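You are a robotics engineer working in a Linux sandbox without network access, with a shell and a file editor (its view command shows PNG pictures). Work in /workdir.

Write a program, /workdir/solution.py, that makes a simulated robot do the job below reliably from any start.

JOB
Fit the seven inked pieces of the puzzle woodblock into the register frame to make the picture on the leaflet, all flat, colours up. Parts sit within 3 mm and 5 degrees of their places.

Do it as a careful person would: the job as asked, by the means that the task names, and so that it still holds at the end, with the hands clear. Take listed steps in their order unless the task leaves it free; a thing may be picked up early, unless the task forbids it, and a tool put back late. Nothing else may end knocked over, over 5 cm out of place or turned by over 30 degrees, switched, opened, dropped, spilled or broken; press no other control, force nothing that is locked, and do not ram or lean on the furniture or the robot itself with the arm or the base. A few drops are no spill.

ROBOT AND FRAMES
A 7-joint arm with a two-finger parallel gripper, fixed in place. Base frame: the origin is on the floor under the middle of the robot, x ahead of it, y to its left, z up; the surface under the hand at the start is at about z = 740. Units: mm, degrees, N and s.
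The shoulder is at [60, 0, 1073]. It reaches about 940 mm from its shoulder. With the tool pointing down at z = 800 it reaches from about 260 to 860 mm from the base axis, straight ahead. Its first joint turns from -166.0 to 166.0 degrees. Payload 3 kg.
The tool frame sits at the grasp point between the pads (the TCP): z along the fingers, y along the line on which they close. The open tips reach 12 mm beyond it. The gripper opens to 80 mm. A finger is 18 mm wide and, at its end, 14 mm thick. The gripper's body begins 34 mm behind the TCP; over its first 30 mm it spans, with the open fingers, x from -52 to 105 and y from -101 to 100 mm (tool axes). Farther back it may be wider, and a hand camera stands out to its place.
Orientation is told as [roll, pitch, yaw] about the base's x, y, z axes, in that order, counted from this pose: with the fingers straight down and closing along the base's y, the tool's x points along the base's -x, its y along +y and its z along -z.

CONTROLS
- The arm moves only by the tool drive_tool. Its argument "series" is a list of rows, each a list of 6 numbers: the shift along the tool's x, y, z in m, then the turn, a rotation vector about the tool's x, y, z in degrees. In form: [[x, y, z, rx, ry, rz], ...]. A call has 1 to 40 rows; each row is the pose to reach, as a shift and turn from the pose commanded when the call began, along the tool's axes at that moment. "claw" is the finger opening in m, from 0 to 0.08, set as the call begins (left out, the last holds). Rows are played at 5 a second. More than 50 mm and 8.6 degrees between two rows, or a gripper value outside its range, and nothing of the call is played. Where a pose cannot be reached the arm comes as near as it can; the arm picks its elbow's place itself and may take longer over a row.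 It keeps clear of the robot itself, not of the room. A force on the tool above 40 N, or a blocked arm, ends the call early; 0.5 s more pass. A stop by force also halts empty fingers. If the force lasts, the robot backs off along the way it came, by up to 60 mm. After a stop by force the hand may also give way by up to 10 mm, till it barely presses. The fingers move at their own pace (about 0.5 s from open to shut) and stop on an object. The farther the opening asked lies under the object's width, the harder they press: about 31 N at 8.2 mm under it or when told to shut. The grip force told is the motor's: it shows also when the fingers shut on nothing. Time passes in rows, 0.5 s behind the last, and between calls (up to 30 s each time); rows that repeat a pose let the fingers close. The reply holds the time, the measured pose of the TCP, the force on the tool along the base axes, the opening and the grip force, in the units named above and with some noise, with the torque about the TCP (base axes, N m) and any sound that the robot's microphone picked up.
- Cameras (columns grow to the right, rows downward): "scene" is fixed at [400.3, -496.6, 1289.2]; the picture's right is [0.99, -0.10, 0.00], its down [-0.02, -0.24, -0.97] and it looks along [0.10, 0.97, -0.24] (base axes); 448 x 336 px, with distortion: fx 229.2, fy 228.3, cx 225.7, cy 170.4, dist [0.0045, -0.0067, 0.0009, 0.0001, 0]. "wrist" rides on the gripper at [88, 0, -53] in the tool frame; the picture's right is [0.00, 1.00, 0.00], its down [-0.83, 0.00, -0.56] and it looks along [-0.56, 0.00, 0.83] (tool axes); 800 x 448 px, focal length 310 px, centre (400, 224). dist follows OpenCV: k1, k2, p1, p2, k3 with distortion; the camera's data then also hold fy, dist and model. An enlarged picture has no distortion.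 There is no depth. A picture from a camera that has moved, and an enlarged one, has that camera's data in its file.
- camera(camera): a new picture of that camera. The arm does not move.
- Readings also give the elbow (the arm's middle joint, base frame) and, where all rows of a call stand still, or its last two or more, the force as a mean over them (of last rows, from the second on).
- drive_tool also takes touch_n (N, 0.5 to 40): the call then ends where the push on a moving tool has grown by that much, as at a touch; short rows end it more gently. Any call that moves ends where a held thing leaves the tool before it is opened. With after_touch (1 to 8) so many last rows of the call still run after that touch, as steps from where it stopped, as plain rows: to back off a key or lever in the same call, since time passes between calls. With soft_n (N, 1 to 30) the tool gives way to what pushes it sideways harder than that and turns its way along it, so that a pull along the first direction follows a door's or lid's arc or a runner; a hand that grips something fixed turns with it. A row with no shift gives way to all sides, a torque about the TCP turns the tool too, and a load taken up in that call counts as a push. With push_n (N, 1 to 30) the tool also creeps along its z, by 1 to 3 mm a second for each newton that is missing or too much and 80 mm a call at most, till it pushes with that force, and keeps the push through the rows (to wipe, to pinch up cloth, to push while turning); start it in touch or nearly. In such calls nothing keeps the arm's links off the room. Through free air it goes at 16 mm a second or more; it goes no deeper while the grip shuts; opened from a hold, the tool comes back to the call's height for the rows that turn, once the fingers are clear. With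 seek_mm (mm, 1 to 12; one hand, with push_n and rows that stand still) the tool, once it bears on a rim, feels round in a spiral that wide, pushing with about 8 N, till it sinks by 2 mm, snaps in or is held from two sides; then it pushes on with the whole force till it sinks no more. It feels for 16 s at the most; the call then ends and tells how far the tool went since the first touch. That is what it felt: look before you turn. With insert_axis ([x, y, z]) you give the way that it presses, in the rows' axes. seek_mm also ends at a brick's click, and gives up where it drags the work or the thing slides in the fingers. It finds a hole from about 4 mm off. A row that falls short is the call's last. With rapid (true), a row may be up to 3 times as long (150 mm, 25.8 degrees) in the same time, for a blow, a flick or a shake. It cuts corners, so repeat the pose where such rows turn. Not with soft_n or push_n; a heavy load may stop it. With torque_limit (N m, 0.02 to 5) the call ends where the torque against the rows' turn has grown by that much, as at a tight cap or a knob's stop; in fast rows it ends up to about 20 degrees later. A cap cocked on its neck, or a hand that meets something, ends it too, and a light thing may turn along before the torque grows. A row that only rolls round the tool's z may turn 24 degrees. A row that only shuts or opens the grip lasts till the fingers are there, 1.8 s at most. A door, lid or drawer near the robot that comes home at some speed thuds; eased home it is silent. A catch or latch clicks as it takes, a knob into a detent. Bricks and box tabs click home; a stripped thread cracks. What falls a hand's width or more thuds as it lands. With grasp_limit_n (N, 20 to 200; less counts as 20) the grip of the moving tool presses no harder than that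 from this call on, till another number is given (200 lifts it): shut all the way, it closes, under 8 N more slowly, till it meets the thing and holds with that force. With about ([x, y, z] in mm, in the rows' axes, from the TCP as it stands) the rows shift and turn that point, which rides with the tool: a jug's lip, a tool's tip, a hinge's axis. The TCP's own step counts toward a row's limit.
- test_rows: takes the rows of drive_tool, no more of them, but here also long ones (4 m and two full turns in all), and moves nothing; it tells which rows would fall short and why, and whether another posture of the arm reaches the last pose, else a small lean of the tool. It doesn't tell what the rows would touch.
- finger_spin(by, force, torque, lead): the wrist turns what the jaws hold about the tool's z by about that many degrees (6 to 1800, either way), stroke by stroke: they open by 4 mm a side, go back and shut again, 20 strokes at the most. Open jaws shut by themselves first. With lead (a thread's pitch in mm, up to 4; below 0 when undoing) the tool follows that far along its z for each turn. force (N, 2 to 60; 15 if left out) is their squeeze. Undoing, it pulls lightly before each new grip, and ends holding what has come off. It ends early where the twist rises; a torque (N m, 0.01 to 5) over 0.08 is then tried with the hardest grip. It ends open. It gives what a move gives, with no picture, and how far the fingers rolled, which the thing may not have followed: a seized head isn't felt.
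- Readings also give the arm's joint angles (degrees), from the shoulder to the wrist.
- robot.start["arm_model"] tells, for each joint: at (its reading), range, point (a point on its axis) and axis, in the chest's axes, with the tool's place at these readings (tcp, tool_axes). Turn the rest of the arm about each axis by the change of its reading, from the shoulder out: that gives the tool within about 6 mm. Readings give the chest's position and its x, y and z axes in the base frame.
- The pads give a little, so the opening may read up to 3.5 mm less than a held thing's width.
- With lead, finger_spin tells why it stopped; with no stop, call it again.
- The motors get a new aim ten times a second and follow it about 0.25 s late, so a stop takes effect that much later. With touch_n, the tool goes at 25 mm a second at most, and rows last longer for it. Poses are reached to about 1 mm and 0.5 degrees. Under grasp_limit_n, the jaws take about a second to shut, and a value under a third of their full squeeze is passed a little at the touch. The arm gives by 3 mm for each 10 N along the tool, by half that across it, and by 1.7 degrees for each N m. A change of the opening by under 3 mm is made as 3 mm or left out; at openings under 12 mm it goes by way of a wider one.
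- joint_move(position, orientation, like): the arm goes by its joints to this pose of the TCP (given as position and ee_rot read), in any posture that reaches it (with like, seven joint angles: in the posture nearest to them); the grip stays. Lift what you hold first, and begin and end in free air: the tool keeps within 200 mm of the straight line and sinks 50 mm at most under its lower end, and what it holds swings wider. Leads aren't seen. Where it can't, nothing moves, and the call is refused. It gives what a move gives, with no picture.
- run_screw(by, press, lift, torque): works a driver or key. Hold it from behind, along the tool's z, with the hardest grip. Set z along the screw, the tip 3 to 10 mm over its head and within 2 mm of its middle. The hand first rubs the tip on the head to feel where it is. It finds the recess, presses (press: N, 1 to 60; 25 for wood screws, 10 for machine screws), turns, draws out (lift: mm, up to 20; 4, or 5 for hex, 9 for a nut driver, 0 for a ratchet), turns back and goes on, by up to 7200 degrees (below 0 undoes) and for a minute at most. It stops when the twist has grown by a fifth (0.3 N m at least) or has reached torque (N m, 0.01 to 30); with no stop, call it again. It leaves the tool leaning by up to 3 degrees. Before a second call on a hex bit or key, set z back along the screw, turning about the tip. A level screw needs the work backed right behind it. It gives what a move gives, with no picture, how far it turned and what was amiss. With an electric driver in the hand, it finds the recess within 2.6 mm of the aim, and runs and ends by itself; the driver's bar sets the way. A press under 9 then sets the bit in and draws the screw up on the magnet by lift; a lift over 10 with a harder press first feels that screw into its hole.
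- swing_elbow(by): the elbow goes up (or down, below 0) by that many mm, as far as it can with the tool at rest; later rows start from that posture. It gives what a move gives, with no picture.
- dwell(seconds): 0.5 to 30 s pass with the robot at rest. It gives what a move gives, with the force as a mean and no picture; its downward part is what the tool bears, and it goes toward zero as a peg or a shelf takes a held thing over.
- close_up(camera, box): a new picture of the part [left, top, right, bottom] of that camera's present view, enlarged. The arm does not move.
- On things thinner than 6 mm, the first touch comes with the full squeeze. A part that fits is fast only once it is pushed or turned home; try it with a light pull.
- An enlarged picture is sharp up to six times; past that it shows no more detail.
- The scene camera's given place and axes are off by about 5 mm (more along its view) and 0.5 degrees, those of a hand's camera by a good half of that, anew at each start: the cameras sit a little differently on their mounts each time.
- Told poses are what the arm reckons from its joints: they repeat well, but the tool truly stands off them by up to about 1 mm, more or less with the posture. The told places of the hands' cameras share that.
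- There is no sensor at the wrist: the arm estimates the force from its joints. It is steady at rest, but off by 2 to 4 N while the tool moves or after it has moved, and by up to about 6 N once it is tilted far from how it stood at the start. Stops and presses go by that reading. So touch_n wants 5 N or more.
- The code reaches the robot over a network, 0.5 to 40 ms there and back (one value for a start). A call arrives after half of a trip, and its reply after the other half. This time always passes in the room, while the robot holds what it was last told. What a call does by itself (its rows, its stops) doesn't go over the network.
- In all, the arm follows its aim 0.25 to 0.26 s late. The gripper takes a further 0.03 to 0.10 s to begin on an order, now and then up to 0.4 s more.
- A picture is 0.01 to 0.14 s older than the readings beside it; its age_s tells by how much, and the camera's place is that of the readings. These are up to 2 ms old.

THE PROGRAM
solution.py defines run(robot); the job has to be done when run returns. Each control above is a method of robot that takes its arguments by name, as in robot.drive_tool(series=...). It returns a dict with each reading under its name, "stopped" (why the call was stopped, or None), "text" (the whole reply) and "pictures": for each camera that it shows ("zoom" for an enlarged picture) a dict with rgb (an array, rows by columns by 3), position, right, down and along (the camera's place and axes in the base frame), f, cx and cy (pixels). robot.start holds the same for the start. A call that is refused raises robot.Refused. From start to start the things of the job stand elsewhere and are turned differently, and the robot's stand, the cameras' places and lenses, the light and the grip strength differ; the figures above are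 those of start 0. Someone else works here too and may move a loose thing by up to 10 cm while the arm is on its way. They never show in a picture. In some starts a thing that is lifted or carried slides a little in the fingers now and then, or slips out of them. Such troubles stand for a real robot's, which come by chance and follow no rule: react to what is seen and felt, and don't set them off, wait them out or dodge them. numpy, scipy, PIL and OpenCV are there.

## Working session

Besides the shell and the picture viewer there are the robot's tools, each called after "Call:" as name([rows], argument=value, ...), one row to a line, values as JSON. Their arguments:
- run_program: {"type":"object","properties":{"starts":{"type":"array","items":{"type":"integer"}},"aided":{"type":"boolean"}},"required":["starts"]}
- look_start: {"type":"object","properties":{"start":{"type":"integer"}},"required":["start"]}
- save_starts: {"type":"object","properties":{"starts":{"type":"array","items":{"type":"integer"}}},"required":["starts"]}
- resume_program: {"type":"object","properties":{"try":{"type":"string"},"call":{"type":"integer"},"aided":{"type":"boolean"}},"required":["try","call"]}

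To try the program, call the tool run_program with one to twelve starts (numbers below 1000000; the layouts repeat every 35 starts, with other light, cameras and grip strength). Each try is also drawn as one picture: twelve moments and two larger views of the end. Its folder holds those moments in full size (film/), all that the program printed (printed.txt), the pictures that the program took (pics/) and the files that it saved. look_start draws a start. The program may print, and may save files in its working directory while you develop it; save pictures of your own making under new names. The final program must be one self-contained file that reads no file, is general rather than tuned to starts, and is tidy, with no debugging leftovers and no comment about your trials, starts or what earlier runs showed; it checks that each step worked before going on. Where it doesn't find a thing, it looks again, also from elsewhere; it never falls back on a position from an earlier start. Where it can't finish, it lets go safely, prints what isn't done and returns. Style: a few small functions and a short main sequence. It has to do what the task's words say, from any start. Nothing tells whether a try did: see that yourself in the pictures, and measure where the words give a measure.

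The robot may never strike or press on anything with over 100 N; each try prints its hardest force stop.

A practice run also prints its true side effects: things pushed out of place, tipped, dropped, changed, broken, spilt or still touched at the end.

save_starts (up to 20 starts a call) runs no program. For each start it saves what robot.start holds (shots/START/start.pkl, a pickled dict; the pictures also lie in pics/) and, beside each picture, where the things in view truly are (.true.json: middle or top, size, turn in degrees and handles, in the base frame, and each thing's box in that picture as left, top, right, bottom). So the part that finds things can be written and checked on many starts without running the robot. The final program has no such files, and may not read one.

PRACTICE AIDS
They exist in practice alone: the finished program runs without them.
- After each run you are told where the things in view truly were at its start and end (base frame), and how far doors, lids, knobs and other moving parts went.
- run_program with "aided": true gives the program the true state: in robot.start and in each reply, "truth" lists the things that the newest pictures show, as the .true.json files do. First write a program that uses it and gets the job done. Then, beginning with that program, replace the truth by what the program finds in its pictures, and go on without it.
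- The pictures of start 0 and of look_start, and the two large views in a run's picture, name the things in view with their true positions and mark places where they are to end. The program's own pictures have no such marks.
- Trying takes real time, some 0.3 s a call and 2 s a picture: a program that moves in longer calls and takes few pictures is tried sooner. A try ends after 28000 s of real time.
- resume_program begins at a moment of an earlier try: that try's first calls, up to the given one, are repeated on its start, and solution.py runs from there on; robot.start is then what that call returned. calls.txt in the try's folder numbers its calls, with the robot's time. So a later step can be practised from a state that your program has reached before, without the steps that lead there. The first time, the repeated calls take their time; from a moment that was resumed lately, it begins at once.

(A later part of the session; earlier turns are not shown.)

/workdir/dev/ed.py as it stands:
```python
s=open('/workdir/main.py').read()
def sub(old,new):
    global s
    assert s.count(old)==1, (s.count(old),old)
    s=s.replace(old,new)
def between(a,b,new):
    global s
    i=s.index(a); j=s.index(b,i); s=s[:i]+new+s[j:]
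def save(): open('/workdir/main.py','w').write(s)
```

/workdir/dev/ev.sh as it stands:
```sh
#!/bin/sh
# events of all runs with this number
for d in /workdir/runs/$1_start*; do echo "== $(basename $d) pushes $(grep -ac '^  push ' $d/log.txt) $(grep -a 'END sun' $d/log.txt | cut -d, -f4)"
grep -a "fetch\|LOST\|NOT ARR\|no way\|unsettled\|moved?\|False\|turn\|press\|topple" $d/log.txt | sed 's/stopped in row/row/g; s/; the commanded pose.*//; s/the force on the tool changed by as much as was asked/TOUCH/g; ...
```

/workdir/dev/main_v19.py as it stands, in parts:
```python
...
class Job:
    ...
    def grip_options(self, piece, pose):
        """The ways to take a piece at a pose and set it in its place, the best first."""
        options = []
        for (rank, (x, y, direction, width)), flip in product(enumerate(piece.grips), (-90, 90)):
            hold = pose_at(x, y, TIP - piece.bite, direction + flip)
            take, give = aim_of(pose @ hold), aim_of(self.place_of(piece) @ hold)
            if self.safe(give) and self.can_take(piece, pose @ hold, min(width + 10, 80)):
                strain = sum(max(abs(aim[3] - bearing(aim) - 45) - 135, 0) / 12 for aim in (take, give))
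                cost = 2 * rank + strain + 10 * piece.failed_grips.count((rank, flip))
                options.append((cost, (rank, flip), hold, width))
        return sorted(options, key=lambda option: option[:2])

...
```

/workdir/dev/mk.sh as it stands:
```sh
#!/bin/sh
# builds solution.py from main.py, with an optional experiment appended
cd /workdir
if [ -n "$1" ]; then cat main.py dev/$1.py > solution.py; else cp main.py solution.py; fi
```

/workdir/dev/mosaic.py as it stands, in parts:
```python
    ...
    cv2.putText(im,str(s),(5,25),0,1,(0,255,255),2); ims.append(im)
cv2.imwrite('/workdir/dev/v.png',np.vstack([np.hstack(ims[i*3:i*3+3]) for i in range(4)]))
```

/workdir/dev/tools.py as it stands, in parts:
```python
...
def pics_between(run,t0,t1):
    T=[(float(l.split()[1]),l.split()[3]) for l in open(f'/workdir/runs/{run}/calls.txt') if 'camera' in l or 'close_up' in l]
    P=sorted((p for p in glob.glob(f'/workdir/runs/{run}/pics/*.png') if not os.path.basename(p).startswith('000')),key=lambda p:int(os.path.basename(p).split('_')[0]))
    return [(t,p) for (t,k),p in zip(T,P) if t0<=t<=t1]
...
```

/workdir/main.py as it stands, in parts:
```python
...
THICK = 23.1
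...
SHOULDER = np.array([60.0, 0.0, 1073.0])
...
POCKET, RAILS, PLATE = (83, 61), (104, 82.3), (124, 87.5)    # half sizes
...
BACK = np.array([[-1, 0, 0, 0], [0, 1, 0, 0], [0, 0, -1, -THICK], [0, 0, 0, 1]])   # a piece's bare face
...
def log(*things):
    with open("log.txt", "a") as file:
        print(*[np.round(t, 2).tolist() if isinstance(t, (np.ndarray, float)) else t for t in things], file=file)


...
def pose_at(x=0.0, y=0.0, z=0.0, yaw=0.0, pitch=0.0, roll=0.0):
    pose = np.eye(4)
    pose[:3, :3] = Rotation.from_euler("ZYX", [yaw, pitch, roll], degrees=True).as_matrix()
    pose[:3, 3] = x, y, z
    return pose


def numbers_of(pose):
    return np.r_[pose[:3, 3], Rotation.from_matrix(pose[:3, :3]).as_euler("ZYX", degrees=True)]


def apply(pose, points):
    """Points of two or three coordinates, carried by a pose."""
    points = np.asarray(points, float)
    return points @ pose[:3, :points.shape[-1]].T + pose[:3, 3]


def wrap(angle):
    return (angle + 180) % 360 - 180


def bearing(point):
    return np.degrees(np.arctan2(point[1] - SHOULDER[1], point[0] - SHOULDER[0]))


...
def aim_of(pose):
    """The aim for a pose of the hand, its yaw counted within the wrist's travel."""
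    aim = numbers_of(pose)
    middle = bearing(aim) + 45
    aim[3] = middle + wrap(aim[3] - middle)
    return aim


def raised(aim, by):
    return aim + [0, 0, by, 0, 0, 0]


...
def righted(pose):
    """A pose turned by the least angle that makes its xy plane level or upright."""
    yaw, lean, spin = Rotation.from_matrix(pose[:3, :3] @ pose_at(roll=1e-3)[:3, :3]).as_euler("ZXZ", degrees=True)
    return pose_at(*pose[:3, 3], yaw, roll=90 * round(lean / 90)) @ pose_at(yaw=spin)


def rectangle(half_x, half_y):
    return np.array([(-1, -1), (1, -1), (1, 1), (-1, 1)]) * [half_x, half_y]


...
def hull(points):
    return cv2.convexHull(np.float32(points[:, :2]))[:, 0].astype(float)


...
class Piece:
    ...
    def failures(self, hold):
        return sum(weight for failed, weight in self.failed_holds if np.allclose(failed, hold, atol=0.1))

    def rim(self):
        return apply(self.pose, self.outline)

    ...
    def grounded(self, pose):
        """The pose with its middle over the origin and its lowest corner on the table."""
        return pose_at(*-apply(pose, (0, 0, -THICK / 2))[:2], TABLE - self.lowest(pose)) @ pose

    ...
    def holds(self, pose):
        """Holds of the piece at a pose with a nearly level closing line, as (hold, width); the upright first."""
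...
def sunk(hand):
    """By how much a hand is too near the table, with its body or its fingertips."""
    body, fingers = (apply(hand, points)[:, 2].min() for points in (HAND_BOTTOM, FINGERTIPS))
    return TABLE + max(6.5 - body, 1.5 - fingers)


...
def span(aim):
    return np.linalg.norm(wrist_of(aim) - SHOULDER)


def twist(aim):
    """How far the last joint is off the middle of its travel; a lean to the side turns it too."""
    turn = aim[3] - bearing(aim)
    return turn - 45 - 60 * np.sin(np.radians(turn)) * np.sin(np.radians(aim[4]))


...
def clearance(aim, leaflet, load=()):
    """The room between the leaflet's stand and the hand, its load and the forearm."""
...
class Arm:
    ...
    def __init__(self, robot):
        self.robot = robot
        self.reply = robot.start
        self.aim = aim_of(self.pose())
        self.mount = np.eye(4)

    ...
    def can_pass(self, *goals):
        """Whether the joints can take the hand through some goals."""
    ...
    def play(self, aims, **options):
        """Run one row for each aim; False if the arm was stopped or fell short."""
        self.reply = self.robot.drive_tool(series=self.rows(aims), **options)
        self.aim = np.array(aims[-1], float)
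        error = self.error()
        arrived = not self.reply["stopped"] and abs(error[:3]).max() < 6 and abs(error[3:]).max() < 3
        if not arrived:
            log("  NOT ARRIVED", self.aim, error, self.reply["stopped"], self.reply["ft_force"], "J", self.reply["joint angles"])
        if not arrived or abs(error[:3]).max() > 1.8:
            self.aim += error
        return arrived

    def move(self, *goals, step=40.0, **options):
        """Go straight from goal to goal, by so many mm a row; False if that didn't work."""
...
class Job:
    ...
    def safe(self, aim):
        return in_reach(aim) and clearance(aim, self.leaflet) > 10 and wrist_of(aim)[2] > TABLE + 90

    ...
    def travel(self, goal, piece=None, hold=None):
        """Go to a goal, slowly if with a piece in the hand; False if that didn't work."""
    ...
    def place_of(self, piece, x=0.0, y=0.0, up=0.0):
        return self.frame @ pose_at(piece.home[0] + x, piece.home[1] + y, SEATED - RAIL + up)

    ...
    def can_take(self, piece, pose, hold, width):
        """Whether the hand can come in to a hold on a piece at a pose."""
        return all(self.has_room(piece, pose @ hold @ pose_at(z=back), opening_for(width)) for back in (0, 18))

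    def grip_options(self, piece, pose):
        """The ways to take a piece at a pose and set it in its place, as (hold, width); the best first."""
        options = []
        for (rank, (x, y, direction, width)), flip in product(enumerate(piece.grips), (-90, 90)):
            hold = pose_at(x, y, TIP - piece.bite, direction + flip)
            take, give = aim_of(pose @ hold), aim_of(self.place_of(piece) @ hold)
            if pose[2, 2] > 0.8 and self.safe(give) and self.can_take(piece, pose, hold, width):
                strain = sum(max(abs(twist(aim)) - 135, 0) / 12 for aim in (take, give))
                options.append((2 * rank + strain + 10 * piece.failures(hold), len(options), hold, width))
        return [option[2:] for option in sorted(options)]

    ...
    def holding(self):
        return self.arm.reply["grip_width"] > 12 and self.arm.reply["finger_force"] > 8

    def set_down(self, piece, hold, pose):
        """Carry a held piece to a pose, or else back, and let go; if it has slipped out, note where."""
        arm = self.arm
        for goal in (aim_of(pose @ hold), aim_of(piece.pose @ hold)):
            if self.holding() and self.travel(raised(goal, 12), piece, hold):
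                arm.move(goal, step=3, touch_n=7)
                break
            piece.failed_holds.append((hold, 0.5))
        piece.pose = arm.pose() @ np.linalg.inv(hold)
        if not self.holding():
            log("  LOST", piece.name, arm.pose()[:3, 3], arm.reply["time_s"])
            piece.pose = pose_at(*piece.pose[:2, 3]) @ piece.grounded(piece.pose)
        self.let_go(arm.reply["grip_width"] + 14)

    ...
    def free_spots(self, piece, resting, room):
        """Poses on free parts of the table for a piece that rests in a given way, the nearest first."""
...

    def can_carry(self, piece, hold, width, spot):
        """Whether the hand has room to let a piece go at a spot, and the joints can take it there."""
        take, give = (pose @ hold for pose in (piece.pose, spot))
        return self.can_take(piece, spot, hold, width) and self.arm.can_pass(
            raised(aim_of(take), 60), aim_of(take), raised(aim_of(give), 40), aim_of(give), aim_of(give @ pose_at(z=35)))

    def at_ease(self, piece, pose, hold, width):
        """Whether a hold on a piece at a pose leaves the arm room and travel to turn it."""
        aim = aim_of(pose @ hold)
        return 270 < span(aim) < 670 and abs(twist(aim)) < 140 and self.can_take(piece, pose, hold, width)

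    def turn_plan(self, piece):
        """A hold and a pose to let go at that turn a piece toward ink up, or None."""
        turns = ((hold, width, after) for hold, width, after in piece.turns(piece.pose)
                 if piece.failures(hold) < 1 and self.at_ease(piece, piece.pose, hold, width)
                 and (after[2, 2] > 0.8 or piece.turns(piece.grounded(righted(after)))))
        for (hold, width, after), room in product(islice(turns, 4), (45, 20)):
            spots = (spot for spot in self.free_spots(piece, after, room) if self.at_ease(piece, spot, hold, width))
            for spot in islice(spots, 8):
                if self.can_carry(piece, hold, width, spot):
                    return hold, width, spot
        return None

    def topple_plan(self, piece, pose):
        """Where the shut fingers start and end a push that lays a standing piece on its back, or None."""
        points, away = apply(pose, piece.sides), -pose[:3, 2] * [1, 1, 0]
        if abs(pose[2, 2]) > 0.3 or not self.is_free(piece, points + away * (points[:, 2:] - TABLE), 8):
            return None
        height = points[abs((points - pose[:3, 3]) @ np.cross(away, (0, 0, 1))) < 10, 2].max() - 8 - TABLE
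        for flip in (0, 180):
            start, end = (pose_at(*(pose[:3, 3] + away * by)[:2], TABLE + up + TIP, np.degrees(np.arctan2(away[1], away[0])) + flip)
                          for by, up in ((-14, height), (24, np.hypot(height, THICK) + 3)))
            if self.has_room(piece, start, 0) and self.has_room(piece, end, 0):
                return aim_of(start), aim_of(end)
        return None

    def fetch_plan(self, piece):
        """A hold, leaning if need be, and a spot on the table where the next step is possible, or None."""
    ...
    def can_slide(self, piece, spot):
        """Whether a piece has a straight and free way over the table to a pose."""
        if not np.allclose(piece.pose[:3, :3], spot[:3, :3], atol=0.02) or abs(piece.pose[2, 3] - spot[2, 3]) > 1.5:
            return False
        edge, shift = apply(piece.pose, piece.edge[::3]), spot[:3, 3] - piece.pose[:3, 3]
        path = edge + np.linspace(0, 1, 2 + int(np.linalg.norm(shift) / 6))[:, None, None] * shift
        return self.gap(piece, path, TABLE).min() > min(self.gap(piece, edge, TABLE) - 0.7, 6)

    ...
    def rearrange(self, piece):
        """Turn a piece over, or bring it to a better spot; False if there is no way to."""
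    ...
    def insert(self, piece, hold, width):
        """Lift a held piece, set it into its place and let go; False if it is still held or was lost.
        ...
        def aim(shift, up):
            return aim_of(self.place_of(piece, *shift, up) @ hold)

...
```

```bash
cd /workdir && cat > /tmp/e6.py <<'E'
exec(open('/workdir/dev/ed.py').read())
sub('''            self.aim += error
        return arrived''','''            self.aim = aim_of(self.pose())
        return arrived''')
between('''    def set_down(self, piece, hold, pose):''','''        piece.pose = arm.pose() @ np.linalg.inv(hold)
        if not self.holding():''','''    def set_down(self, piece, hold, pose):
        """Carry a held piece to a pose, or else back, and let go; if it has slipped out, note where."""
        arm = self.arm
        for pose in (pose, piece.pose):
            if not self.holding() or self.travel(raised(aim_of(pose @ hold), 12), piece, hold):
                break
            piece.failed_holds.append((hold, 0.5))
        if self.holding():
            arm.move(np.r_[arm.aim[:2], (pose @ hold)[2, 3], arm.aim[3:]], step=3, touch_n=7)
''')
between('''    def turn_plan(self, piece):''','''    def topple_plan''','''    def turn_plans(self, piece, pose, turns):
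        """Ways to turn a piece at a pose toward ink up, as (hold, width, pose to let go at)."""
        turns = (turn for turn in turns if piece.failures(turn[0]) < 1 and self.at_ease(piece, pose, *turn[:2]))
        for (hold, width, after), room in product(islice(turns, 4), (45, 20)):
            spots = (spot for spot in self.free_spots(piece, after, room) if self.at_ease(piece, spot, hold, width))
            yield from ((hold, width, spot) for spot in islice(spots, 8))

''')
save()
E
python3 /tmp/e6.py; sed -n '/def at_ease/,/def push(self/p' main.py; sed -n '/def rearrange/,/# ---- setting in/p' main.py; cat dev/far.py | head -30
```

```text
    def at_ease(self, piece, pose, hold, width):
        """Whether a hold on a piece at a pose leaves the arm room and travel to turn it."""
        aim = aim_of(pose @ hold)
        return 270 < span(aim) < 670 and abs(twist(aim)) < 140 and self.can_take(piece, pose, hold, width)

    def turn_plans(self, piece, pose, turns):
        """Ways to turn a piece at a pose toward ink up, as (hold, width, pose to let go at)."""
        turns = (turn for turn in turns if piece.failures(turn[0]) < 1 and self.at_ease(piece, pose, *turn[:2]))
        for (hold, width, after), room in product(islice(turns, 4), (45, 20)):
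            spots = (spot for spot in self.free_spots(piece, after, room) if self.at_ease(piece, spot, hold, width))
            yield from ((hold, width, spot) for spot in islice(spots, 8))

    def topple_plan(self, piece, pose):
        """Where the shut fingers start and end a push that lays a standing piece on its back, or None."""
        points, away = apply(pose, piece.sides), -pose[:3, 2] * [1, 1, 0]
        if abs(pose[2, 2]) > 0.3 or not self.is_free(piece, points + away * (points[:, 2:] - TABLE), 8):
            return None
        height = points[abs((points - pose[:3, 3]) @ np.cross(away, (0, 0, 1))) < 10, 2].max() - 8 - TABLE
        for flip in (0, 180):
            start, end = (pose_at(*(pose[:3, 3] + away * by)[:2], TABLE + up + TIP, np.degrees(np.arctan2(away[1], away[0])) + flip)
                          for by, up in ((-14, height), (24, np.hypot(height, THICK) + 3)))
            if self.has_room(piece, start, 0) and self.has_room(piece, end, 0):
                return aim_of(start), aim_of(end)
        return None

    def fetch_plan(self, piece):
        """A hold, leaning if need be, and a spot on the table where the next step is possible, or None."""
        resting = piece.grounded(righted(piece.pose))
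        turns = piece.turns(resting)[:6]
        spots = list(islice((spot for spot in self.free_spots(piece, resting, 10) if abs(apply(spot - piece.pose, piece.corners)).max() > 5
                             and (self.grip_options(piece, spot) or not turns and self.topple_plan(piece, spot)
                                  or any(self.at_ease(piece, spot, *turn[:2]) for turn in turns))), 60))
        spots.sort(key=lambda spot: not self.can_slide(piece, spot))
        for hold, width in piece.holds(piece.pose):
            if piece.failures(hold) < 1 and self.can_take(piece, piece.pose, hold, width):
                for spot in islice((spot for spot in spots if self.can_take(piece, spot, hold, width)), 4):
                    if self.can_carry(piece, hold, width, spot):
                        return hold, width, spot
        return None

    def can_slide(self, piece, spot):
        """Whether a piece has a straight and free way over the table to a pose."""
        if not np.allclose(piece.pose[:3, :3], spot[:3, :3], atol=0.02) or abs(piece.pose[2, 3] - spot[2, 3]) > 1.5:
            return False
        edge, shift = apply(piece.pose, piece.edge[::3]), spot[:3, 3] - piece.pose[:3, 3]
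        path = edge + np.linspace(0, 1, 2 + int(np.linalg.norm(shift) / 6))[:, None, None] * shift
        return self.gap(piece, path, TABLE).min() > min(self.gap(piece, edge, TABLE) - 0.7, 6)

    def push(self, start, end, force):
    def rearrange(self, piece):
        """Turn a piece over, or bring it to a better spot; False if there is no way to."""
        plan = self.turn_plan(piece)
        push = self.topple_plan(piece, piece.pose)
        if push and not plan:
            log("  topple", piece.name, *push)
            self.push(*push, 8)
            return True
        plan = plan or self.fetch_plan(piece)
        if plan is None:
            return False
        hold, width, spot = plan
        log("  fetch", piece.name, "up", float(piece.pose[2, 2]), "->", float(spot[2, 2]), aim_of(piece.pose @ hold), "->", aim_of(spot @ hold), width)
        if self.take(piece, hold, width):
            way = np.linspace(self.arm.aim, aim_of(spot @ hold), 10)[1:]
            if self.can_slide(piece, spot) and all(self.has_room(piece, pose_at(*aim), width) for aim in way):
                self.arm.move(raised(self.arm.aim, 1.5), raised(way[-1], 1.5), step=12)
                piece.pose = self.arm.pose() @ np.linalg.inv(hold)
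                self.let_go(width + 14)
            else:
                self.set_down(piece, hold, spot)
        return True

    # ---- setting in
import sys; sys.path.insert(0,'/workdir/dev')
from tools import *
main.log=lambda *a:None
def truth(s):
    T={}
    for f in glob.glob(f'/workdir/shots/{s}/pics/*.true.json'):
        for t in json.load(open(f))['things']: T[t['name']]=t
    return T
def pose_of(p,t):
    c=(p.outline.min(0)+p.outline.max(0))/2
    return pose_at(*t['centre'][:2],LYING,t['yaw'])@pose_at(*-c)
if __name__=='__main__':
  P={n:Piece(n) for n in PUZZLE}
  names=set()
  for s in range(35):
    T=truth(s); names|=set(T)
    miss=[n for n in P if n+' piece' not in T]
    out=[]
    for n,p in P.items():
        if n in miss: continue
        pose=pose_of(p,T[n+' piece'])
        ok=any(in_reach(aim_of(pose@pose_at(x,y,TIP-p.bite,d+f))) for x,y,d,w in p.grips for f in (-90,90))
        if ok: continue
        best=None
        for lean in (0,15,25,35,42,50):
            c=[(np.linalg.norm(wrist_of(aim_of(pose@pose_at(x,y,-2,d+f,sg*lean)))-SHOULDER),x,y,d,w) for x,y,d,w in p.pinches() for f in (-90,90) for sg in (1,)]
            best=min(c)
            if best[0]<708: break
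        out.append(f'{n} R={np.hypot(*(pose[:2,3]-SHOULDER[:2])):.0f} relyaw={wrap(numbers_of(pose)[3]-bearing(pose[:3,3])):.0f} lean={lean} {np.round(best)}')
    print(s,'missing',miss if miss else '',*out,sep=' | ')
```

```bash
cd /workdir && cat > /tmp/e7.py <<'E'
exec(open('/workdir/dev/ed.py').read())
between('''    def turn_plans(self, piece, pose, turns):''','''    def topple_plan''','''    def turn_plans(self, piece, resting):
        """Quarter turns toward ink up that have a free spot to end at, as (hold, width, spot)."""
        turns = ((hold, width, after) for hold, width, after in piece.turns(resting) if piece.failures(hold) < 1
                 and (abs(after[2, 2]) > 0.8 or piece.turns(piece.grounded(righted(after)))))
        for hold, width, after in islice(turns, 8):
            spots = chain(self.free_spots(piece, after, 45), self.free_spots(piece, after, 15))
            for spot in islice((spot for spot in spots if self.at_ease(piece, spot, hold, width)), 4):
                yield hold, width, spot

''')
between('''    def fetch_plan(self, piece):''','''    def can_slide''','''    def fetch_plans(self, piece, resting, turns):
        """Holds, leaning if need be, and spots where the next step is possible, as (hold, width, spot)."""
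        def helps(spot):
            return abs(apply(spot - piece.pose, piece.corners)).max() > 5 and (
                any(self.at_ease(piece, spot, *turn[:2]) for turn in turns) if turns
                else self.grip_options(piece, spot) or self.topple_plan(piece, spot))

        spots = list(islice(filter(helps, self.free_spots(piece, resting, 10)), 60))
        spots.sort(key=lambda spot: not self.can_slide(piece, spot))
        for hold, width in piece.holds(piece.pose):
            if piece.failures(hold) < 1 and self.can_take(piece, piece.pose, hold, width):
                for spot in islice((spot for spot in spots if self.can_take(piece, spot, hold, width)), 4):
                    yield hold, width, spot

''')
between('''        plan = self.turn_plan(piece)''','''        log("  fetch"''','''        resting = piece.grounded(righted(piece.pose))
        turns = list(self.turn_plans(piece, resting))
        push = not turns and self.topple_plan(piece, piece.pose)
        if push:
            log("  topple", piece.name, *push)
            self.push(*push, 8)
            return True
        plans = chain((turn for turn in turns if self.at_ease(piece, piece.pose, *turn[:2])),
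                      self.fetch_plans(piece, resting, turns))
        for hold, width, spot in islice(plans, 40):
            take, give = aim_of(piece.pose @ hold), aim_of(spot @ hold)
            if self.arm.can_pass(raised(take, 60), take, raised(give, 40), give, aim_of(spot @ hold @ pose_at(z=35))):
                self.shift(piece, hold, width, spot)
                return True
        return False

    def shift(self, piece, hold, width, spot):
        """Take a piece and slide it to a spot, or carry it there."""
''')
sub('''                self.set_down(piece, hold, spot)
        return True
''','''                self.set_down(piece, hold, spot)
''')
between('    def can_carry(','    def at_ease','')
save()
E
python3 /tmp/e7.py; cat > dev/t4.py <<'E'
# offline: number of planner steps to bring flipped / standing pieces ink up, over logged layouts
import sys; sys.path.insert(0,'/workdir/dev')
from tools import *
import time
main.log=lambda *a:None
class R:
    start=dict(position=[77,379,1041],ee_rot=[0,0,0])
    Refused=KeyError
    def test_rows(self,series): return {"text":""}
def job_of(s):
    for g in sorted(glob.glob(f'/workdir/runs/*_start{s}/log.txt'),reverse=True):
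        L=open(g).read().split('\n'); first={}
        for l in L:
            if l.startswith(('LOCATED','EXP located')):
                first.setdefault(l.split()[2 if l[0]=='E' else 1],pose_at(*eval(re.findall(r'\[.*?\]',l)[0])))
        if len(first)==7: break
    else: return None
    a,b=[eval(x) for x in re.findall(r'\[.*?\]',[l for l in L if l.startswith('FRAME')][-1])]
    j=Job(R()); j.frame=pose_at(*a); j.leaflet=pose_at(*b)
    for p in j.pieces: p.pose=first[p.name]
    j.area=hull(np.vstack([apply(j.frame,rectangle(*PLATE)),*[p.rim() for p in j.pieces]]))
    def shift(piece,hold,width,spot):
        steps.append('%d'%round(spot[2,2])); m=apply(spot,(0,0,-THICK/2)); piece.pose=pose_at(*m[:2])@piece.grounded(righted(spot))
    j.shift=shift
    j.push=lambda *a: steps.append('topple')
    return j
steps=[]
if __name__=='__main__':
  for s in map(int,sys.argv[2:]):
    j=job_of(s)
    if j is None: continue
    out=[]; t=time.time()
    for p in j.pieces:
        steps.clear()
        if sys.argv[1]=='flip': p.pose=p.pose@BACK
        while not j.grip_options(p,p.pose):
            if len(steps)>5 or not j.rearrange(p): steps.append('FAIL'); break
        out.append(p.name[:4]+':'+','.join(steps))
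        p.pose=j.place_of(p)
    print(s,*out,round(time.time()-t),flush=True)
E
nproc; for g in "0 1 2 3" "4 5 6 7" "8 9 10 11" "12 13 16 31"; do python3 dev/t4.py flip $g > "/tmp/t4_${g// /_}.txt" 2>&1 & done; wait; cat /tmp/t4_*.txt
```

```text
2
/workdir/main.py:983: UserWarning: Gimbal lock detected. Setting third angle to zero since it is not possible to uniquely determine all angles.
  take, give = aim_of(pose @ hold), aim_of(self.place_of(piece) @ hold)
0 hull:0,1 sea:-1,0,1 head:-1,0,0,1 sail:0,0,1 sky:-1,0,0,1 sun:-1,0,1 clou:0,0,1 51
1 hull:-1,0,1 sea:-1,0,1 head:0,0,1 sail:-1,0,0,1 sky:-1,0,0,1 sun:-1,0,0,1 clou:0,0,1 61
2 hull:-1,0,1 sea:-1,0,1 head:0,1 sail:0,1 sky:-1,0,0,1 sun:0,1 clou:-1,0,1 57
3 hull:0,0,1 sea:0,0,1 head:0,1 sail:-1,0,1 sky:-1,0,0,1 sun:0,1 clou:-1,0,0,1 110
/workdir/main.py:983: UserWarning: Gimbal lock detected. Setting third angle to zero since it is not possible to uniquely determine all angles.
  take, give = aim_of(pose @ hold), aim_of(self.place_of(piece) @ hold)
12 hull:-1,0,1 sea:0,1 head:0,0,1 sail:-1,0,1 sky:-1,0,1 sun:-1,0,1 clou:-1,0,1 49
13 hull:0,0,1 sea:FAIL head:0,1 sail:0,1 sky:0,0,1 sun:0,1 clou:-1,0,0,1 43
16 hull:-1,0,0,1 sea:-1,0,FAIL head:-1,0,1 sail:-1,0,1 sky:0,0,1 sun:-1,0,0,1 clou:-1,0,0,1 124
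31 hull:-1,FAIL sea:0,0,1 head:-1,0,1 sail:-1,0,0,1 sky:0,0,1 sun:-1,0,0,1 clou:0,0,1 108
/workdir/main.py:983: UserWarning: Gimbal lock detected. Setting third angle to zero since it is not possible to uniquely determine all angles.
  take, give = aim_of(pose @ hold), aim_of(self.place_of(piece) @ hold)
4 hull:-1,0,1 sea:-1,0,0,1 head:-1,0,0,1 sail:-1,0,1 sky:-1,0,0,1 sun:-1,0,1 clou:0,1 111
5 hull:-1,0,1 sea:-1,0,0,1 head:-1,0,0,1 sail:-1,0,1 sky:-1,0,0,1 sun:-1,0,1 clou:0,0,1 92
6 hull:-1,0,1 sea:-1,0,0,1 head:0,1 sail:-1,0,0,1 sky:-1,0,1 sun:0,1 clou:-1,0,0,1 83
7 hull:-1,0,0,1 sea:0,0,1 head:-1,0,1 sail:-1,0,0,1 sky:0,0,1 sun:-1,0,0,1 clou:0,1 48
/workdir/main.py:983: UserWarning: Gimbal lock detected. Setting third angle to zero since it is not possible to uniquely determine all angles.
  take, give = aim_of(pose @ hold), aim_of(self.place_of(piece) @ hold)
8 hull:-1,0,0,1 sea:0,0,1 head:-1,0,0,1 sail:0,0,1 sky:0,1 sun:-1,0,0,1 clou:0,0,1 116
9 hull:0,1 sea:0,1 head:0,0,1 sail:-1,0,1 sky:0,1 sun:0,1 clou:0,0,1 50
10 hull:-1,0,0,1 sea:0,1 head:0,1 sail:0,0,1 sky:FAIL sun:0,1 clou:-1,0,0,1 68
11 hull:-1,0,1 sea:0,1 head:-1,0,0,1 sail:-1,0,1 sky:-1,0,0,1 sun:0,1 clou:0,0,1 71
```

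```bash
cd /workdir && cat > /tmp/e8.py <<'E'
exec(open('/workdir/dev/ed.py').read())
sub('''        for (rank, (x, y, direction, width)), flip in product(enumerate(piece.grips), (-90, 90)):''','''        for (rank, (x, y, direction, width)), flip in product(enumerate(piece.grips), (-90, 90)) if pose[2, 2] > 0.8 else ():''')
sub('if pose[2, 2] > 0.8 and self.safe(give)','if self.safe(give)')
save()
E
python3 /tmp/e8.py; python3 dev/t4.py up 0 1 2 3 4 5 6 7 > /tmp/u1.txt & python3 dev/t4.py up 8 9 10 11 12 13 16 31 > /tmp/u2.txt; wait; cat /tmp/u1.txt /tmp/u2.txt | sed 's/[a-z]*: //g'; dev/mk.sh
```

```text
0 sun:1 1
1 sky:1 sun:1 2
2 clou:1 1
3 0
4 0
5 sail:1 1
6 0
7 sail:1 1
8 hull:1 1
9 0
10 sky:FAIL 1
11 sail:1 1
12 hull:1 1
13 clou:1 1
16 clou:1 1
31 hull:1 sea:1 2
```

Call:
run_program(starts=[10,14,15,17,18,19,20,21,22,23,24,26])

```text
start 10: the program ran to its end; ended at 579 s after 370 calls; force stops 0; side effects: none; picture: runs/024_start10/film.png
truly, at the start (base frame, mm): sea piece middle [522.0, 222.0, 752.0], turned 162.0 degrees; sail piece middle [817.0, 183.0, 752.0], turned 153.0 degrees; sun piece middle [648.0, 261.0, 752.0], turned -64.0 degrees; sky piece middle [477.0, 737.0, 752.0], turned 146.0 degrees
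truly, at the end (base frame, mm): sea piece middle [464.0, 413.0, 761.0], turned -47.0 degrees; hull piece middle [459.0, 445.0, 761.0], turned -47.0 degrees; sail piece middle [493.0, 478.0, 761.0], turned -47.0 degrees; headland piece middle [520.0, 406.0, 761.0], turned -46.0 degrees; sun piece middle [540.0, 424.0, 761.0], turned -46.0 degrees; sky piece middle [477.0, 737.0, 752.0], turned 146.0 degrees; cloud piece middle [471.0, 490.0, 761.0], turned -47.0 degrees; leaflet middle [732.0, 557.0, 873.0], turned -50.0 degrees; relief ink tin middle [494.0, 962.0, 767.0], turned -24.0 degrees; relief ink tin middle [398.0, 1036.0, 775.0], turned -41.0 degrees
Not in place: sky

start 14: the program ran to its end; ended at 498 s after 333 calls; force stops 0; side effects: none; picture: runs/024_start14/film.png
truly, at the start (base frame, mm): sea piece middle [716.0, 83.0, 752.0], turned -80.0 degrees; hull piece middle [584.0, 573.0, 752.0], turned 49.0 degrees; sail piece middle [416.0, 240.0, 752.0], turned 84.0 degrees; sun piece middle [555.0, 185.0, 752.0], turned 23.0 degrees
truly, at the end (base frame, mm): cloud piece middle [435.0, 815.0, 752.0], turned -155.0 degrees; relief ink tin middle [534.0, 912.0, 767.0], turned -22.0 degrees; relief ink tin middle [435.0, 983.0, 775.0], turned -39.0 degrees; leaflet middle [776.0, 618.0, 873.0], turned -45.0 degrees
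Not in place: cloud

start 15: the program ran to its end; ended at 519 s after 321 calls; force stops 0; side effects: none; picture: runs/024_start15/film.png
truly, at the start (base frame, mm): sea piece middle [703.0, 280.0, 752.0], turned 135.0 degrees; hull piece middle [383.0, 352.0, 752.0], turned 139.0 degrees; sail piece middle [744.0, 406.0, 752.0], turned 174.0 degrees; headland piece middle [335.0, 472.0, 752.0], turned -60.0 degrees; sun piece middle [684.0, 151.0, 752.0], turned 116.0 degrees; sky piece middle [440.0, 641.0, 752.0], turned 69.0 degrees; cloud piece middle [259.0, 620.0, 752.0], turned -1.0 degrees
truly, at the end (base frame, mm): sea piece middle [506.0, 408.0, 761.0], turned -48.0 degrees; hull piece middle [501.0, 440.0, 761.0], turned -48.0 degrees; sail piece middle [536.0, 473.0, 761.0], turned -48.0 degrees; headland piece middle [561.0, 399.0, 761.0], turned -48.0 degrees; sun piece middle [580.0, 417.0, 761.0], turned -46.0 degrees; sky piece middle [579.0, 425.0, 761.0], turned -47.0 degrees; cloud piece middle [514.0, 485.0, 761.0], turned -48.0 degrees; leaflet middle [747.0, 647.0, 873.0], turned -47.0 degrees
All seven pieces are in place.

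start 17: the program ran to its end; ended at 510 s after 323 calls; force stops 0; side effects: none; picture: runs/024_start17/film.png
truly, at the start (base frame, mm): sea piece middle [506.0, -275.0, 752.0], turned 176.0 degrees; hull piece middle [696.0, 167.0, 752.0], turned -96.0 degrees; sail piece middle [440.0, -56.0, 752.0], turned -134.0 degrees; headland piece middle [696.0, 263.0, 752.0], turned -130.0 degrees; sun piece middle [686.0, -240.0, 752.0], turned -142.0 degrees; sky piece middle [535.0, 288.0, 752.0], turned -62.0 degrees; cloud piece middle [620.0, 424.0, 752.0], turned 68.0 degrees
truly, at the end (base frame, mm): sea piece middle [581.0, -7.0, 761.0], turned -91.0 degrees; hull piece middle [599.0, 19.0, 761.0], turned -91.0 degrees; sail piece middle [647.0, 19.0, 761.0], turned -91.0 degrees; headland piece middle [616.0, -52.0, 761.0], turned -91.0 degrees; sun piece middle [642.0, -51.0, 761.0], turned -91.0 degrees; sky piece middle [647.0, -44.0, 761.0], turned -91.0 degrees; cloud piece middle [641.0, 44.0, 761.0], turned -91.0 degrees; leaflet middle [926.0, -24.0, 873.0], turned -87.0 degrees
All seven pieces are in place.

start 18: the program ran to its end; ended at 490 s after 310 calls; force stops 0; side effects: none; picture: runs/024_start18/film.png
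truly, at the start (base frame, mm): sea piece middle [567.0, -145.0, 752.0], turned -19.0 degrees; hull piece middle [433.0, 306.0, 752.0], turned 26.0 degrees; sail piece middle [775.0, -155.0, 752.0], turned -136.0 degrees; headland piece middle [614.0, 351.0, 752.0], turned -101.0 degrees; sun piece middle [573.0, -235.0, 752.0], turned 91.0 degrees; sky piece middle [639.0, 232.0, 752.0], turned -6.0 degrees; cloud piece middle [418.0, 146.0, 752.0], turned -27.0 degrees
truly, at the end (base frame, mm): sea piece middle [591.0, 18.0, 761.0], turned -85.0 degrees; hull piece middle [607.0, 46.0, 761.0], turned -85.0 degrees; sail piece middle [654.0, 52.0, 761.0], turned -84.0 degrees; headland piece middle [630.0, -23.0, 761.0], turned -85.0 degrees; sun piece middle [656.0, -20.0, 761.0], turned -84.0 degrees; sky piece middle [660.0, -13.0, 761.0], turned -85.0 degrees; cloud piece middle [645.0, 76.0, 761.0], turned -85.0 degrees; leaflet middle [955.0, 42.0, 873.0], turned -85.0 degrees
All seven pieces are in place.

start 19: the program ran to its end; ended at 588 s after 376 calls; force stops 0; side effects: none; picture: runs/024_start19/film.png
truly, at the start (base frame, mm): sea piece middle [568.0, 79.0, 752.0], turned 80.0 degrees; hull piece middle [657.0, 491.0, 752.0], turned 127.0 degrees; sail piece middle [725.0, 342.0, 752.0], turned 85.0 degrees; headland piece middle [384.0, 626.0, 752.0], turned 148.0 degrees; sun piece middle [843.0, 209.0, 752.0], turned 95.0 degrees; sky piece middle [310.0, 402.0, 752.0], turned 61.0 degrees; cloud piece middle [146.0, 575.0, 752.0], turned -57.0 degrees
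truly, at the end (base frame, mm): sea piece middle [499.0, 410.0, 761.0], turned -42.0 degrees; hull piece middle [490.0, 441.0, 761.0], turned -42.0 degrees; sail piece middle [521.0, 477.0, 761.0], turned -42.0 degrees; headland piece middle [556.0, 408.0, 761.0], turned -41.0 degrees; sun piece middle [573.0, 429.0, 761.0], turned -41.0 degrees; sky piece middle [571.0, 436.0, 761.0], turned -42.0 degrees; cloud piece middle [499.0, 488.0, 761.0], turned -42.0 degrees; leaflet middle [764.0, 622.0, 873.0], turned -46.0 degrees
All seven pieces are in place.

start 20: the program ran to its end; ended at 549 s after 347 calls; force stops 0; side effects: none; picture: runs/024_start20/film.png
truly, at the start (base frame, mm): sea piece middle [510.0, -42.0, 752.0], turned 96.0 degrees; hull piece middle [442.0, 148.0, 752.0], turned 26.0 degrees; sail piece middle [825.0, -15.0, 752.0], turned 157.0 degrees; headland piece middle [505.0, 391.0, 752.0], turned -50.0 degrees; sun piece middle [786.0, 100.0, 752.0], turned -172.0 degrees; sky piece middle [681.0, 536.0, 752.0], turned -170.0 degrees
truly, at the end (base frame, mm): sea piece middle [582.0, 191.0, 761.0], turned -86.0 degrees; hull piece middle [598.0, 218.0, 761.0], turned -86.0 degrees; sail piece middle [645.0, 223.0, 761.0], turned -86.0 degrees; headland piece middle [621.0, 149.0, 761.0], turned -86.0 degrees; sun piece middle [647.0, 153.0, 761.0], turned -86.0 degrees; sky piece middle [651.0, 160.0, 761.0], turned -86.0 degrees; cloud piece middle [636.0, 246.0, 761.0], turned -86.0 degrees; leaflet middle [933.0, 275.0, 873.0], turned -88.0 degrees
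All seven pieces are in place.

start 21: the program ran to its end; ended at 478 s after 307 calls; force stops 0; side effects: none; picture: runs/024_start21/film.png
truly, at the start (base frame, mm): sea piece middle [692.0, -264.0, 752.0], turned -128.0 degrees; hull piece middle [612.0, 122.0, 752.0], turned -160.0 degrees; sail piece middle [536.0, -366.0, 752.0], turned -171.0 degrees; headland piece middle [393.0, 37.0, 752.0], turned 136.0 degrees; sun piece middle [580.0, -474.0, 752.0], turned -49.0 degrees; sky piece middle [731.0, 70.0, 752.0], turned -79.0 degrees; cloud piece middle [861.0, 156.0, 752.0], turned 11.0 degrees
truly, at the end (base frame, mm): sea piece middle [542.0, -100.0, 761.0], turned -96.0 degrees; hull piece middle [563.0, -76.0, 761.0], turned -96.0 degrees; sail piece middle [610.0, -80.0, 761.0], turned -96.0 degrees; headland piece middle [572.0, -148.0, 761.0], turned -96.0 degrees; sun piece middle [599.0, -151.0, 761.0], turned -96.0 degrees; sky piece middle [603.0, -144.0, 761.0], turned -96.0 degrees; cloud piece middle [607.0, -54.0, 761.0], turned -97.0 degrees; leaflet middle [882.0, -183.0, 873.0], turned -97.0 degrees
All seven pieces are in place.

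start 22: the program ran to its end; ended at 504 s after 320 calls; force stops 0; side effects: none; picture: runs/024_start22/film.png
truly, at the start (base frame, mm): sea piece middle [431.0, 73.0, 752.0], turned 112.0 degrees; hull piece middle [765.0, 117.0, 752.0], turned -121.0 degrees; sail piece middle [769.0, 29.0, 752.0], turned 95.0 degrees; headland piece middle [569.0, 520.0, 752.0], turned -6.0 degrees; sun piece middle [795.0, -167.0, 752.0], turned 73.0 degrees; sky piece middle [671.0, 361.0, 752.0], turned 23.0 degrees; cloud piece middle [758.0, 242.0, 752.0], turned -14.0 degrees
truly, at the end (base frame, mm): sea piece middle [574.0, 118.0, 761.0], turned -84.0 degrees; hull piece middle [589.0, 146.0, 761.0], turned -83.0 degrees; sail piece middle [636.0, 153.0, 761.0], turned -83.0 degrees; headland piece middle [615.0, 78.0, 761.0], turned -84.0 degrees; sun piece middle [641.0, 82.0, 761.0], turned -84.0 degrees; sky piece middle [644.0, 89.0, 761.0], turned -83.0 degrees; cloud piece middle [627.0, 177.0, 761.0], turned -84.0 degrees; leaflet middle [932.0, 154.0, 873.0], turned -84.0 degrees
All seven pieces are in place.

start 23: the program ran to its end; ended at 514 s after 323 calls; force stops 0; side effects: none; picture: runs/024_start23/film.png
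truly, at the start (base frame, mm): sea piece middle [747.0, 232.0, 752.0], turned 164.0 degrees; hull piece middle [414.0, 379.0, 752.0], turned 94.0 degrees; sail piece middle [790.0, 383.0, 752.0], turned -55.0 degrees; sun piece middle [470.0, 280.0, 752.0], turned 8.0 degrees
truly, at the end (base frame, mm): sea piece middle [541.0, 403.0, 761.0], turned -49.0 degrees; hull piece middle [537.0, 435.0, 761.0], turned -49.0 degrees; sail piece middle [572.0, 467.0, 761.0], turned -49.0 degrees; headland piece middle [596.0, 393.0, 761.0], turned -48.0 degrees; sun piece middle [617.0, 411.0, 761.0], turned -49.0 degrees; sky piece middle [615.0, 419.0, 761.0], turned -48.0 degrees; cloud piece middle [550.0, 480.0, 761.0], turned -49.0 degrees; leaflet middle [806.0, 633.0, 873.0], turned -49.0 degrees
All seven pieces are in place.

start 24: the program ran to its end; ended at 607 s after 388 calls; force stops 0; side effects: none; picture: runs/024_start24/film.png
truly, at the start (base frame, mm): sea piece middle [371.0, 206.0, 752.0], turned -65.0 degrees; hull piece middle [402.0, 609.0, 752.0], turned 128.0 degrees; sail piece middle [658.0, 217.0, 752.0], turned -144.0 degrees; headland piece middle [406.0, 727.0, 752.0], turned -102.0 degrees; sun piece middle [368.0, 362.0, 752.0], turned -61.0 degrees; sky piece middle [577.0, 609.0, 752.0], turned 145.0 degrees; cloud piece middle [328.0, 558.0, 752.0], turned 93.0 degrees
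truly, at the end (base frame, mm): sea piece middle [498.0, 405.0, 761.0], turned -49.0 degrees; hull piece middle [494.0, 436.0, 761.0], turned -49.0 degrees; sail piece middle [528.0, 468.0, 761.0], turned -49.0 degrees; headland piece middle [554.0, 395.0, 761.0], turned -49.0 degrees; sun piece middle [572.0, 413.0, 761.0], turned -48.0 degrees; sky piece middle [571.0, 421.0, 761.0], turned -49.0 degrees; cloud piece middle [507.0, 482.0, 761.0], turned -49.0 degrees; leaflet middle [771.0, 641.0, 873.0], turned -49.0 degrees
All seven pieces are in place.

start 26: the program ran to its end; ended at 512 s after 321 calls; force stops 0; side effects: none; picture: runs/024_start26/film.png
truly, at the start (base frame, mm): sea piece middle [409.0, 299.0, 752.0], turned 170.0 degrees; hull piece middle [260.0, 392.0, 752.0], turned 88.0 degrees; sail piece middle [592.0, 259.0, 752.0], turned 64.0 degrees; sun piece middle [590.0, 548.0, 752.0], turned 2.0 degrees; sky piece middle [357.0, 686.0, 752.0], turned 6.0 degrees
truly, at the end (base frame, mm): sea piece middle [435.0, 435.0, 761.0], turned -42.0 degrees; hull piece middle [427.0, 466.0, 761.0], turned -42.0 degrees; sail piece middle [458.0, 503.0, 761.0], turned -41.0 degrees; headland piece middle [492.0, 432.0, 761.0], turned -41.0 degrees; sun piece middle [509.0, 453.0, 761.0], turned -40.0 degrees; sky piece middle [506.0, 460.0, 761.0], turned -41.0 degrees; cloud piece middle [435.0, 514.0, 761.0], turned -41.0 degrees; leaflet middle [675.0, 704.0, 873.0], turned -42.0 degrees
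All seven pieces are in place.
```

```bash
cd /workdir && dev/ev.sh 024 150 | grep -v "test every" | head -60; cat > /tmp/a.py <<'E'
import sys; sys.path.insert(0,'/workdir/dev')
from t4 import *
ims=[]
for s,name in ((10,'sky'),(14,'cloud')):
    j=job_of(s); p=[p for p in j.pieces if p.name==name][0]
    print(s,numbers_of(p.pose).round(),'r',np.hypot(*(p.pose[:2,3]-SHOULDER[:2])).round(),'leaflet',numbers_of(j.leaflet).round(),apply(np.linalg.inv(j.leaflet),p.pose[:3,3]).round())
    rows=[]
    for hold,w in p.holds(p.pose):
        a=aim_of(p.pose@hold); rows.append((round(span(a)),round(twist(a)),round(clearance(a,j.leaflet)),round(sunk(p.pose@hold)),round(a[4]),round(wrap(a[3]-bearing(a))),round(w),numbers_of(hold)[:2].round().tolist()))
    for r in sorted(rows)[:12]: print('   span,twist,clear,sunk,pitch,relyaw,w',r)
    t=[float(l.split()[-1]) for l in open(f'/workdir/runs/024_start{s}/log.txt') if l.startswith('LOCATED '+name)][-1]
    ims.append(np.array(Image.open(pics_between(f'024_start{s}',0,t+.2)[-1][1]).convert('RGB')))
Image.fromarray(np.vstack(ims)).save('/workdir/dev/v.png')
E
cd /tmp && python3 a.py
```

```text
== 024_start10 pushes 3  1.23
  moved? 0.0
  NA [486.66, 386.56, 807.11, -46.69, 0.0, 0.0] [1.24, -71.36, -0.11, 97.59, -0.3, -0.1] row 17: SLIP
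  LOST sea [487.9, 315.2, 807.0] 135.1
  NA [808.91, 187.11, 798.32, -26.3, -0.0, 0.06] [-0.01, -0.11, -0.02, -0.1, -0.1, 0.34] row 4: SLIP
  LOST sail [808.9, 187.0, 798.3] 314.4
  NA [539.73, 425.17, 810.29, -39.69, 0.0, 0.0] [20.57, -31.97, -0.69, -3.11, -0.4, -0.1] row 11: SLIP
  LOST sun [560.3, 393.2, 809.6] 418.3
  NA [485.29, 517.61, 808.29, 193.31, 0.0, 0.0] [-78.89, 36.79, 0.01, -42.01, -0.1, 0.0] row 12: SLIP
  LOST cloud [406.9, 554.3, 808.5] 515.8
END sky False [-254.42, 143.86, -8.91, -167.43, -0.01, -0.03]
== 024_start14 pushes 3  1.03
  NA [415.87, 248.85, 798.53, 83.99, 0.02, 0.05] [-0.47, -0.35, -0.23, -0.19, -0.22, -0.05] row 4: SLIP
  LOST sail [415.4, 248.5, 798.3] 274.0
  fetch cloud up 1.0 -> 1.0 [416.9, 749.8, 761.14, 237.83, 15.0, -0.0] -> [360.36, 632.74, 761.1, 237.83, 15.0, 0.0] 57.87
  take cloud False 0.0 57.87 31.4 [-0.07, -0.26, 0.08, 0.19, 0.32, -0.0]
END cloud False [-306.95, 195.47, -9.14, -109.65, 0.01, -0.0]
== 024_start15 pushes 1  1.54
  moved? 0.0
  NA [734.73, 406.25, 798.01, -5.85, 0.04, 0.05] [-0.43, 0.25, 0.09, -0.05, -0.14, 0.25] row 4: SLIP
  LOST sail [734.3, 406.5, 798.1] 274.4
  NA [528.19, 511.78, 808.34, 192.3, 0.0, 0.0] [-189.99, 105.92, -0.44, 32.4, -0.1, -0.2] row 7: SLIP
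  LOST cloud [338.2, 617.7, 807.9] 463.1
== 024_start17 pushes 4  0.04
== 024_start18 pushes 3  0.95
== 024_start19 pushes 5  0.6
  fetch hull up 1.0 -> 1.0 [652.7, 487.44, 761.1, 37.67, 0.0, 0.0] -> [629.76, 319.23, 761.1, 127.67, -0.0, 0.0] 69.37
  NA [591.58, 449.52, 807.28, -41.46, 0.0, 0.0] [-260.28, -26.02, -0.18, 89.26, 0.3, 0.1] row 5: SLIP
  LOST sky [331.3, 423.5, 807.1] 399.4
  fetch sun up 1.0 -> 1.0 [842.55, 208.79, 761.53, 185.49, 15.0, -0.01] -> [779.74, 192.06, 761.1, 185.5, 14.96, 0.0] 40.96
== 024_start20 pushes 5  -0.15
  fetch sky up 1.0 -> 1.0 [651.45, 520.89, 761.43, 189.79, 0.0, -0.02] -> [601.67, 479.09, 761.1, 189.79, -0.03, 0.0] 52.58
== 024_start21 pushes 2  0.39
  fetch cloud up 1.0 -> 1.0 [845.76, 181.19, 761.3, -109.55, 15.0, 0.04] -> [782.08, 168.16, 761.1, -109.56, 14.99, 0.0] 49.9
== 024_start22 pushes 3  -0.14
  moved? 0.0
== 024_start23 pushes 3  -0.49
  fetch sail up 1.0 -> 1.0 [776.76, 368.85, 761.45, 185.01, 15.0, -0.02] -> [719.07, 338.9, 761.1, 185.02, 14.95, 0.0] 53.98
== 024_start24 pushes 6  0.86
  NA [493.49, 437.56, 807.1, -48.81, 0.0, 0.0] [-0.19, -0.36, -0.3, -0.39, 0.2, 0.1] row 26: SLIP
  LOST hull [493.3, 437.5, 806.9] 80.2
  NA [535.01, 463.0, 809.41, 131.19, 0.0, 0.0] [38.29, -84.0, -0.71, -31.49, 0.3, 0.1] row 12: SLIP
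  LOST sail [573.3, 379.0, 808.7] 330.8
  NA [594.34, 432.41, 807.49, -48.81, 0.0, 0.0] [-31.24, 136.39, -0.09, 164.21, -0.3, 0.0] row 6: SLIP
  LOST sky [563.1, 568.8, 807.4] 456.3
== 024_start26 pushes 4  1.12
10 [473. 726. 763. 146.   0.  -0.] r 835.0 leaflet [667. 501. 740. -50.   0.   0.] [-297.   -4.   23.]
   span,twist,clear,sunk,pitch,relyaw,w (721, -149, 66, 30, -42, -67, 56, [33.0, 6.0])
   span,twist,clear,sunk,pitch,relyaw,w (721, 29, 64, -1, 46, 113, 56, [33.0, 6.0])
   span,twist,clear,sunk,pitch,relyaw,w (721, 31, 58, -5, 42, 113, 56, [33.0, 6.0])
   span,twist,clear,sunk,pitch,relyaw,w (722, 26, 66, 3, 50, 113, 56, [33.0, 6.0])
   span,twist,clear,sunk,pitch,relyaw,w (723, -143, 67, 18, -35, -67, 56, [33.0, 6.0])
   span,twist,clear,sunk,pitch,relyaw,w (723, 37, 48, -5, 35, 113, 56, [33.0, 6.0])
   span,twist,clear,sunk,pitch,relyaw,w (727, -135, 62, -1, -25, -67, 56, [33.0, 6.0])
   span,twist,clear,sunk,pitch,relyaw,w (727, 45, 33, -5, 25, 113, 56, [33.0, 6.0])
   span,twist,clear,sunk,pitch,relyaw,w (733, -160, 27, -6, 15, -127, 55, [42.0, -2.0])
   span,twist,clear,sunk,pitch,relyaw,w (733, 20, 13, -6, -15, 53, 55, [42.0, -2.0])
   span,twist,clear,sunk,pitch,relyaw,w (735, -126, 55, -6, -15, -67, 56, [33.0, 6.0])
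   span,twist,clear,sunk,pitch,relyaw,w (735, -122, 29, -6, -15, -63, 70, [-19.0, -2.0])
14 [436. 778. 763. 163.   0.   0.] r 864.0 leaflet [936. 724. 740. -45.   0.   0.] [-389. -318.   23.]
   span,twist,clear,sunk,pitch,relyaw,w (662, 123, 298, -1, 46, 173, 58, [10.0, 33.0])
   span,twist,clear,sunk,pitch,relyaw,w (663, -56, 297, 30, -42, -7, 58, [10.0, 33.0])
   span,twist,clear,sunk,pitch,relyaw,w (663, 123, 298, 3, 50, 173, 58, [10.0, 33.0])
   span,twist,clear,sunk,pitch,relyaw,w (663, 124, 297, -5, 42, 173, 58, [10.0, 33.0])
   span,twist,clear,sunk,pitch,relyaw,w (665, 149, 285, -1, 46, -172, 60, [10.0, 30.0])
   span,twist,clear,sunk,pitch,relyaw,w (665, 150, 285, 3, 50, -172, 60, [10.0, 30.0])
   span,twist,clear,sunk,pitch,relyaw,w (666, -31, 285, 30, -42, 8, 60, [10.0, 30.0])
   span,twist,clear,sunk,pitch,relyaw,w (666, 149, 285, -5, 42, -172, 60, [10.0, 30.0])
   span,twist,clear,sunk,pitch,relyaw,w (667, 123, 293, -1, 46, 173, 56, [8.0, 28.0])
   span,twist,clear,sunk,pitch,relyaw,w (667, 123, 294, 3, 50, 173, 56, [8.0, 28.0])
   span,twist,clear,sunk,pitch,relyaw,w (668, -56, 293, 30, -42, -7, 56, [8.0, 28.0])
   span,twist,clear,sunk,pitch,relyaw,w (668, -56, 297, 18, -35, -7, 58, [10.0, 33.0])
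```

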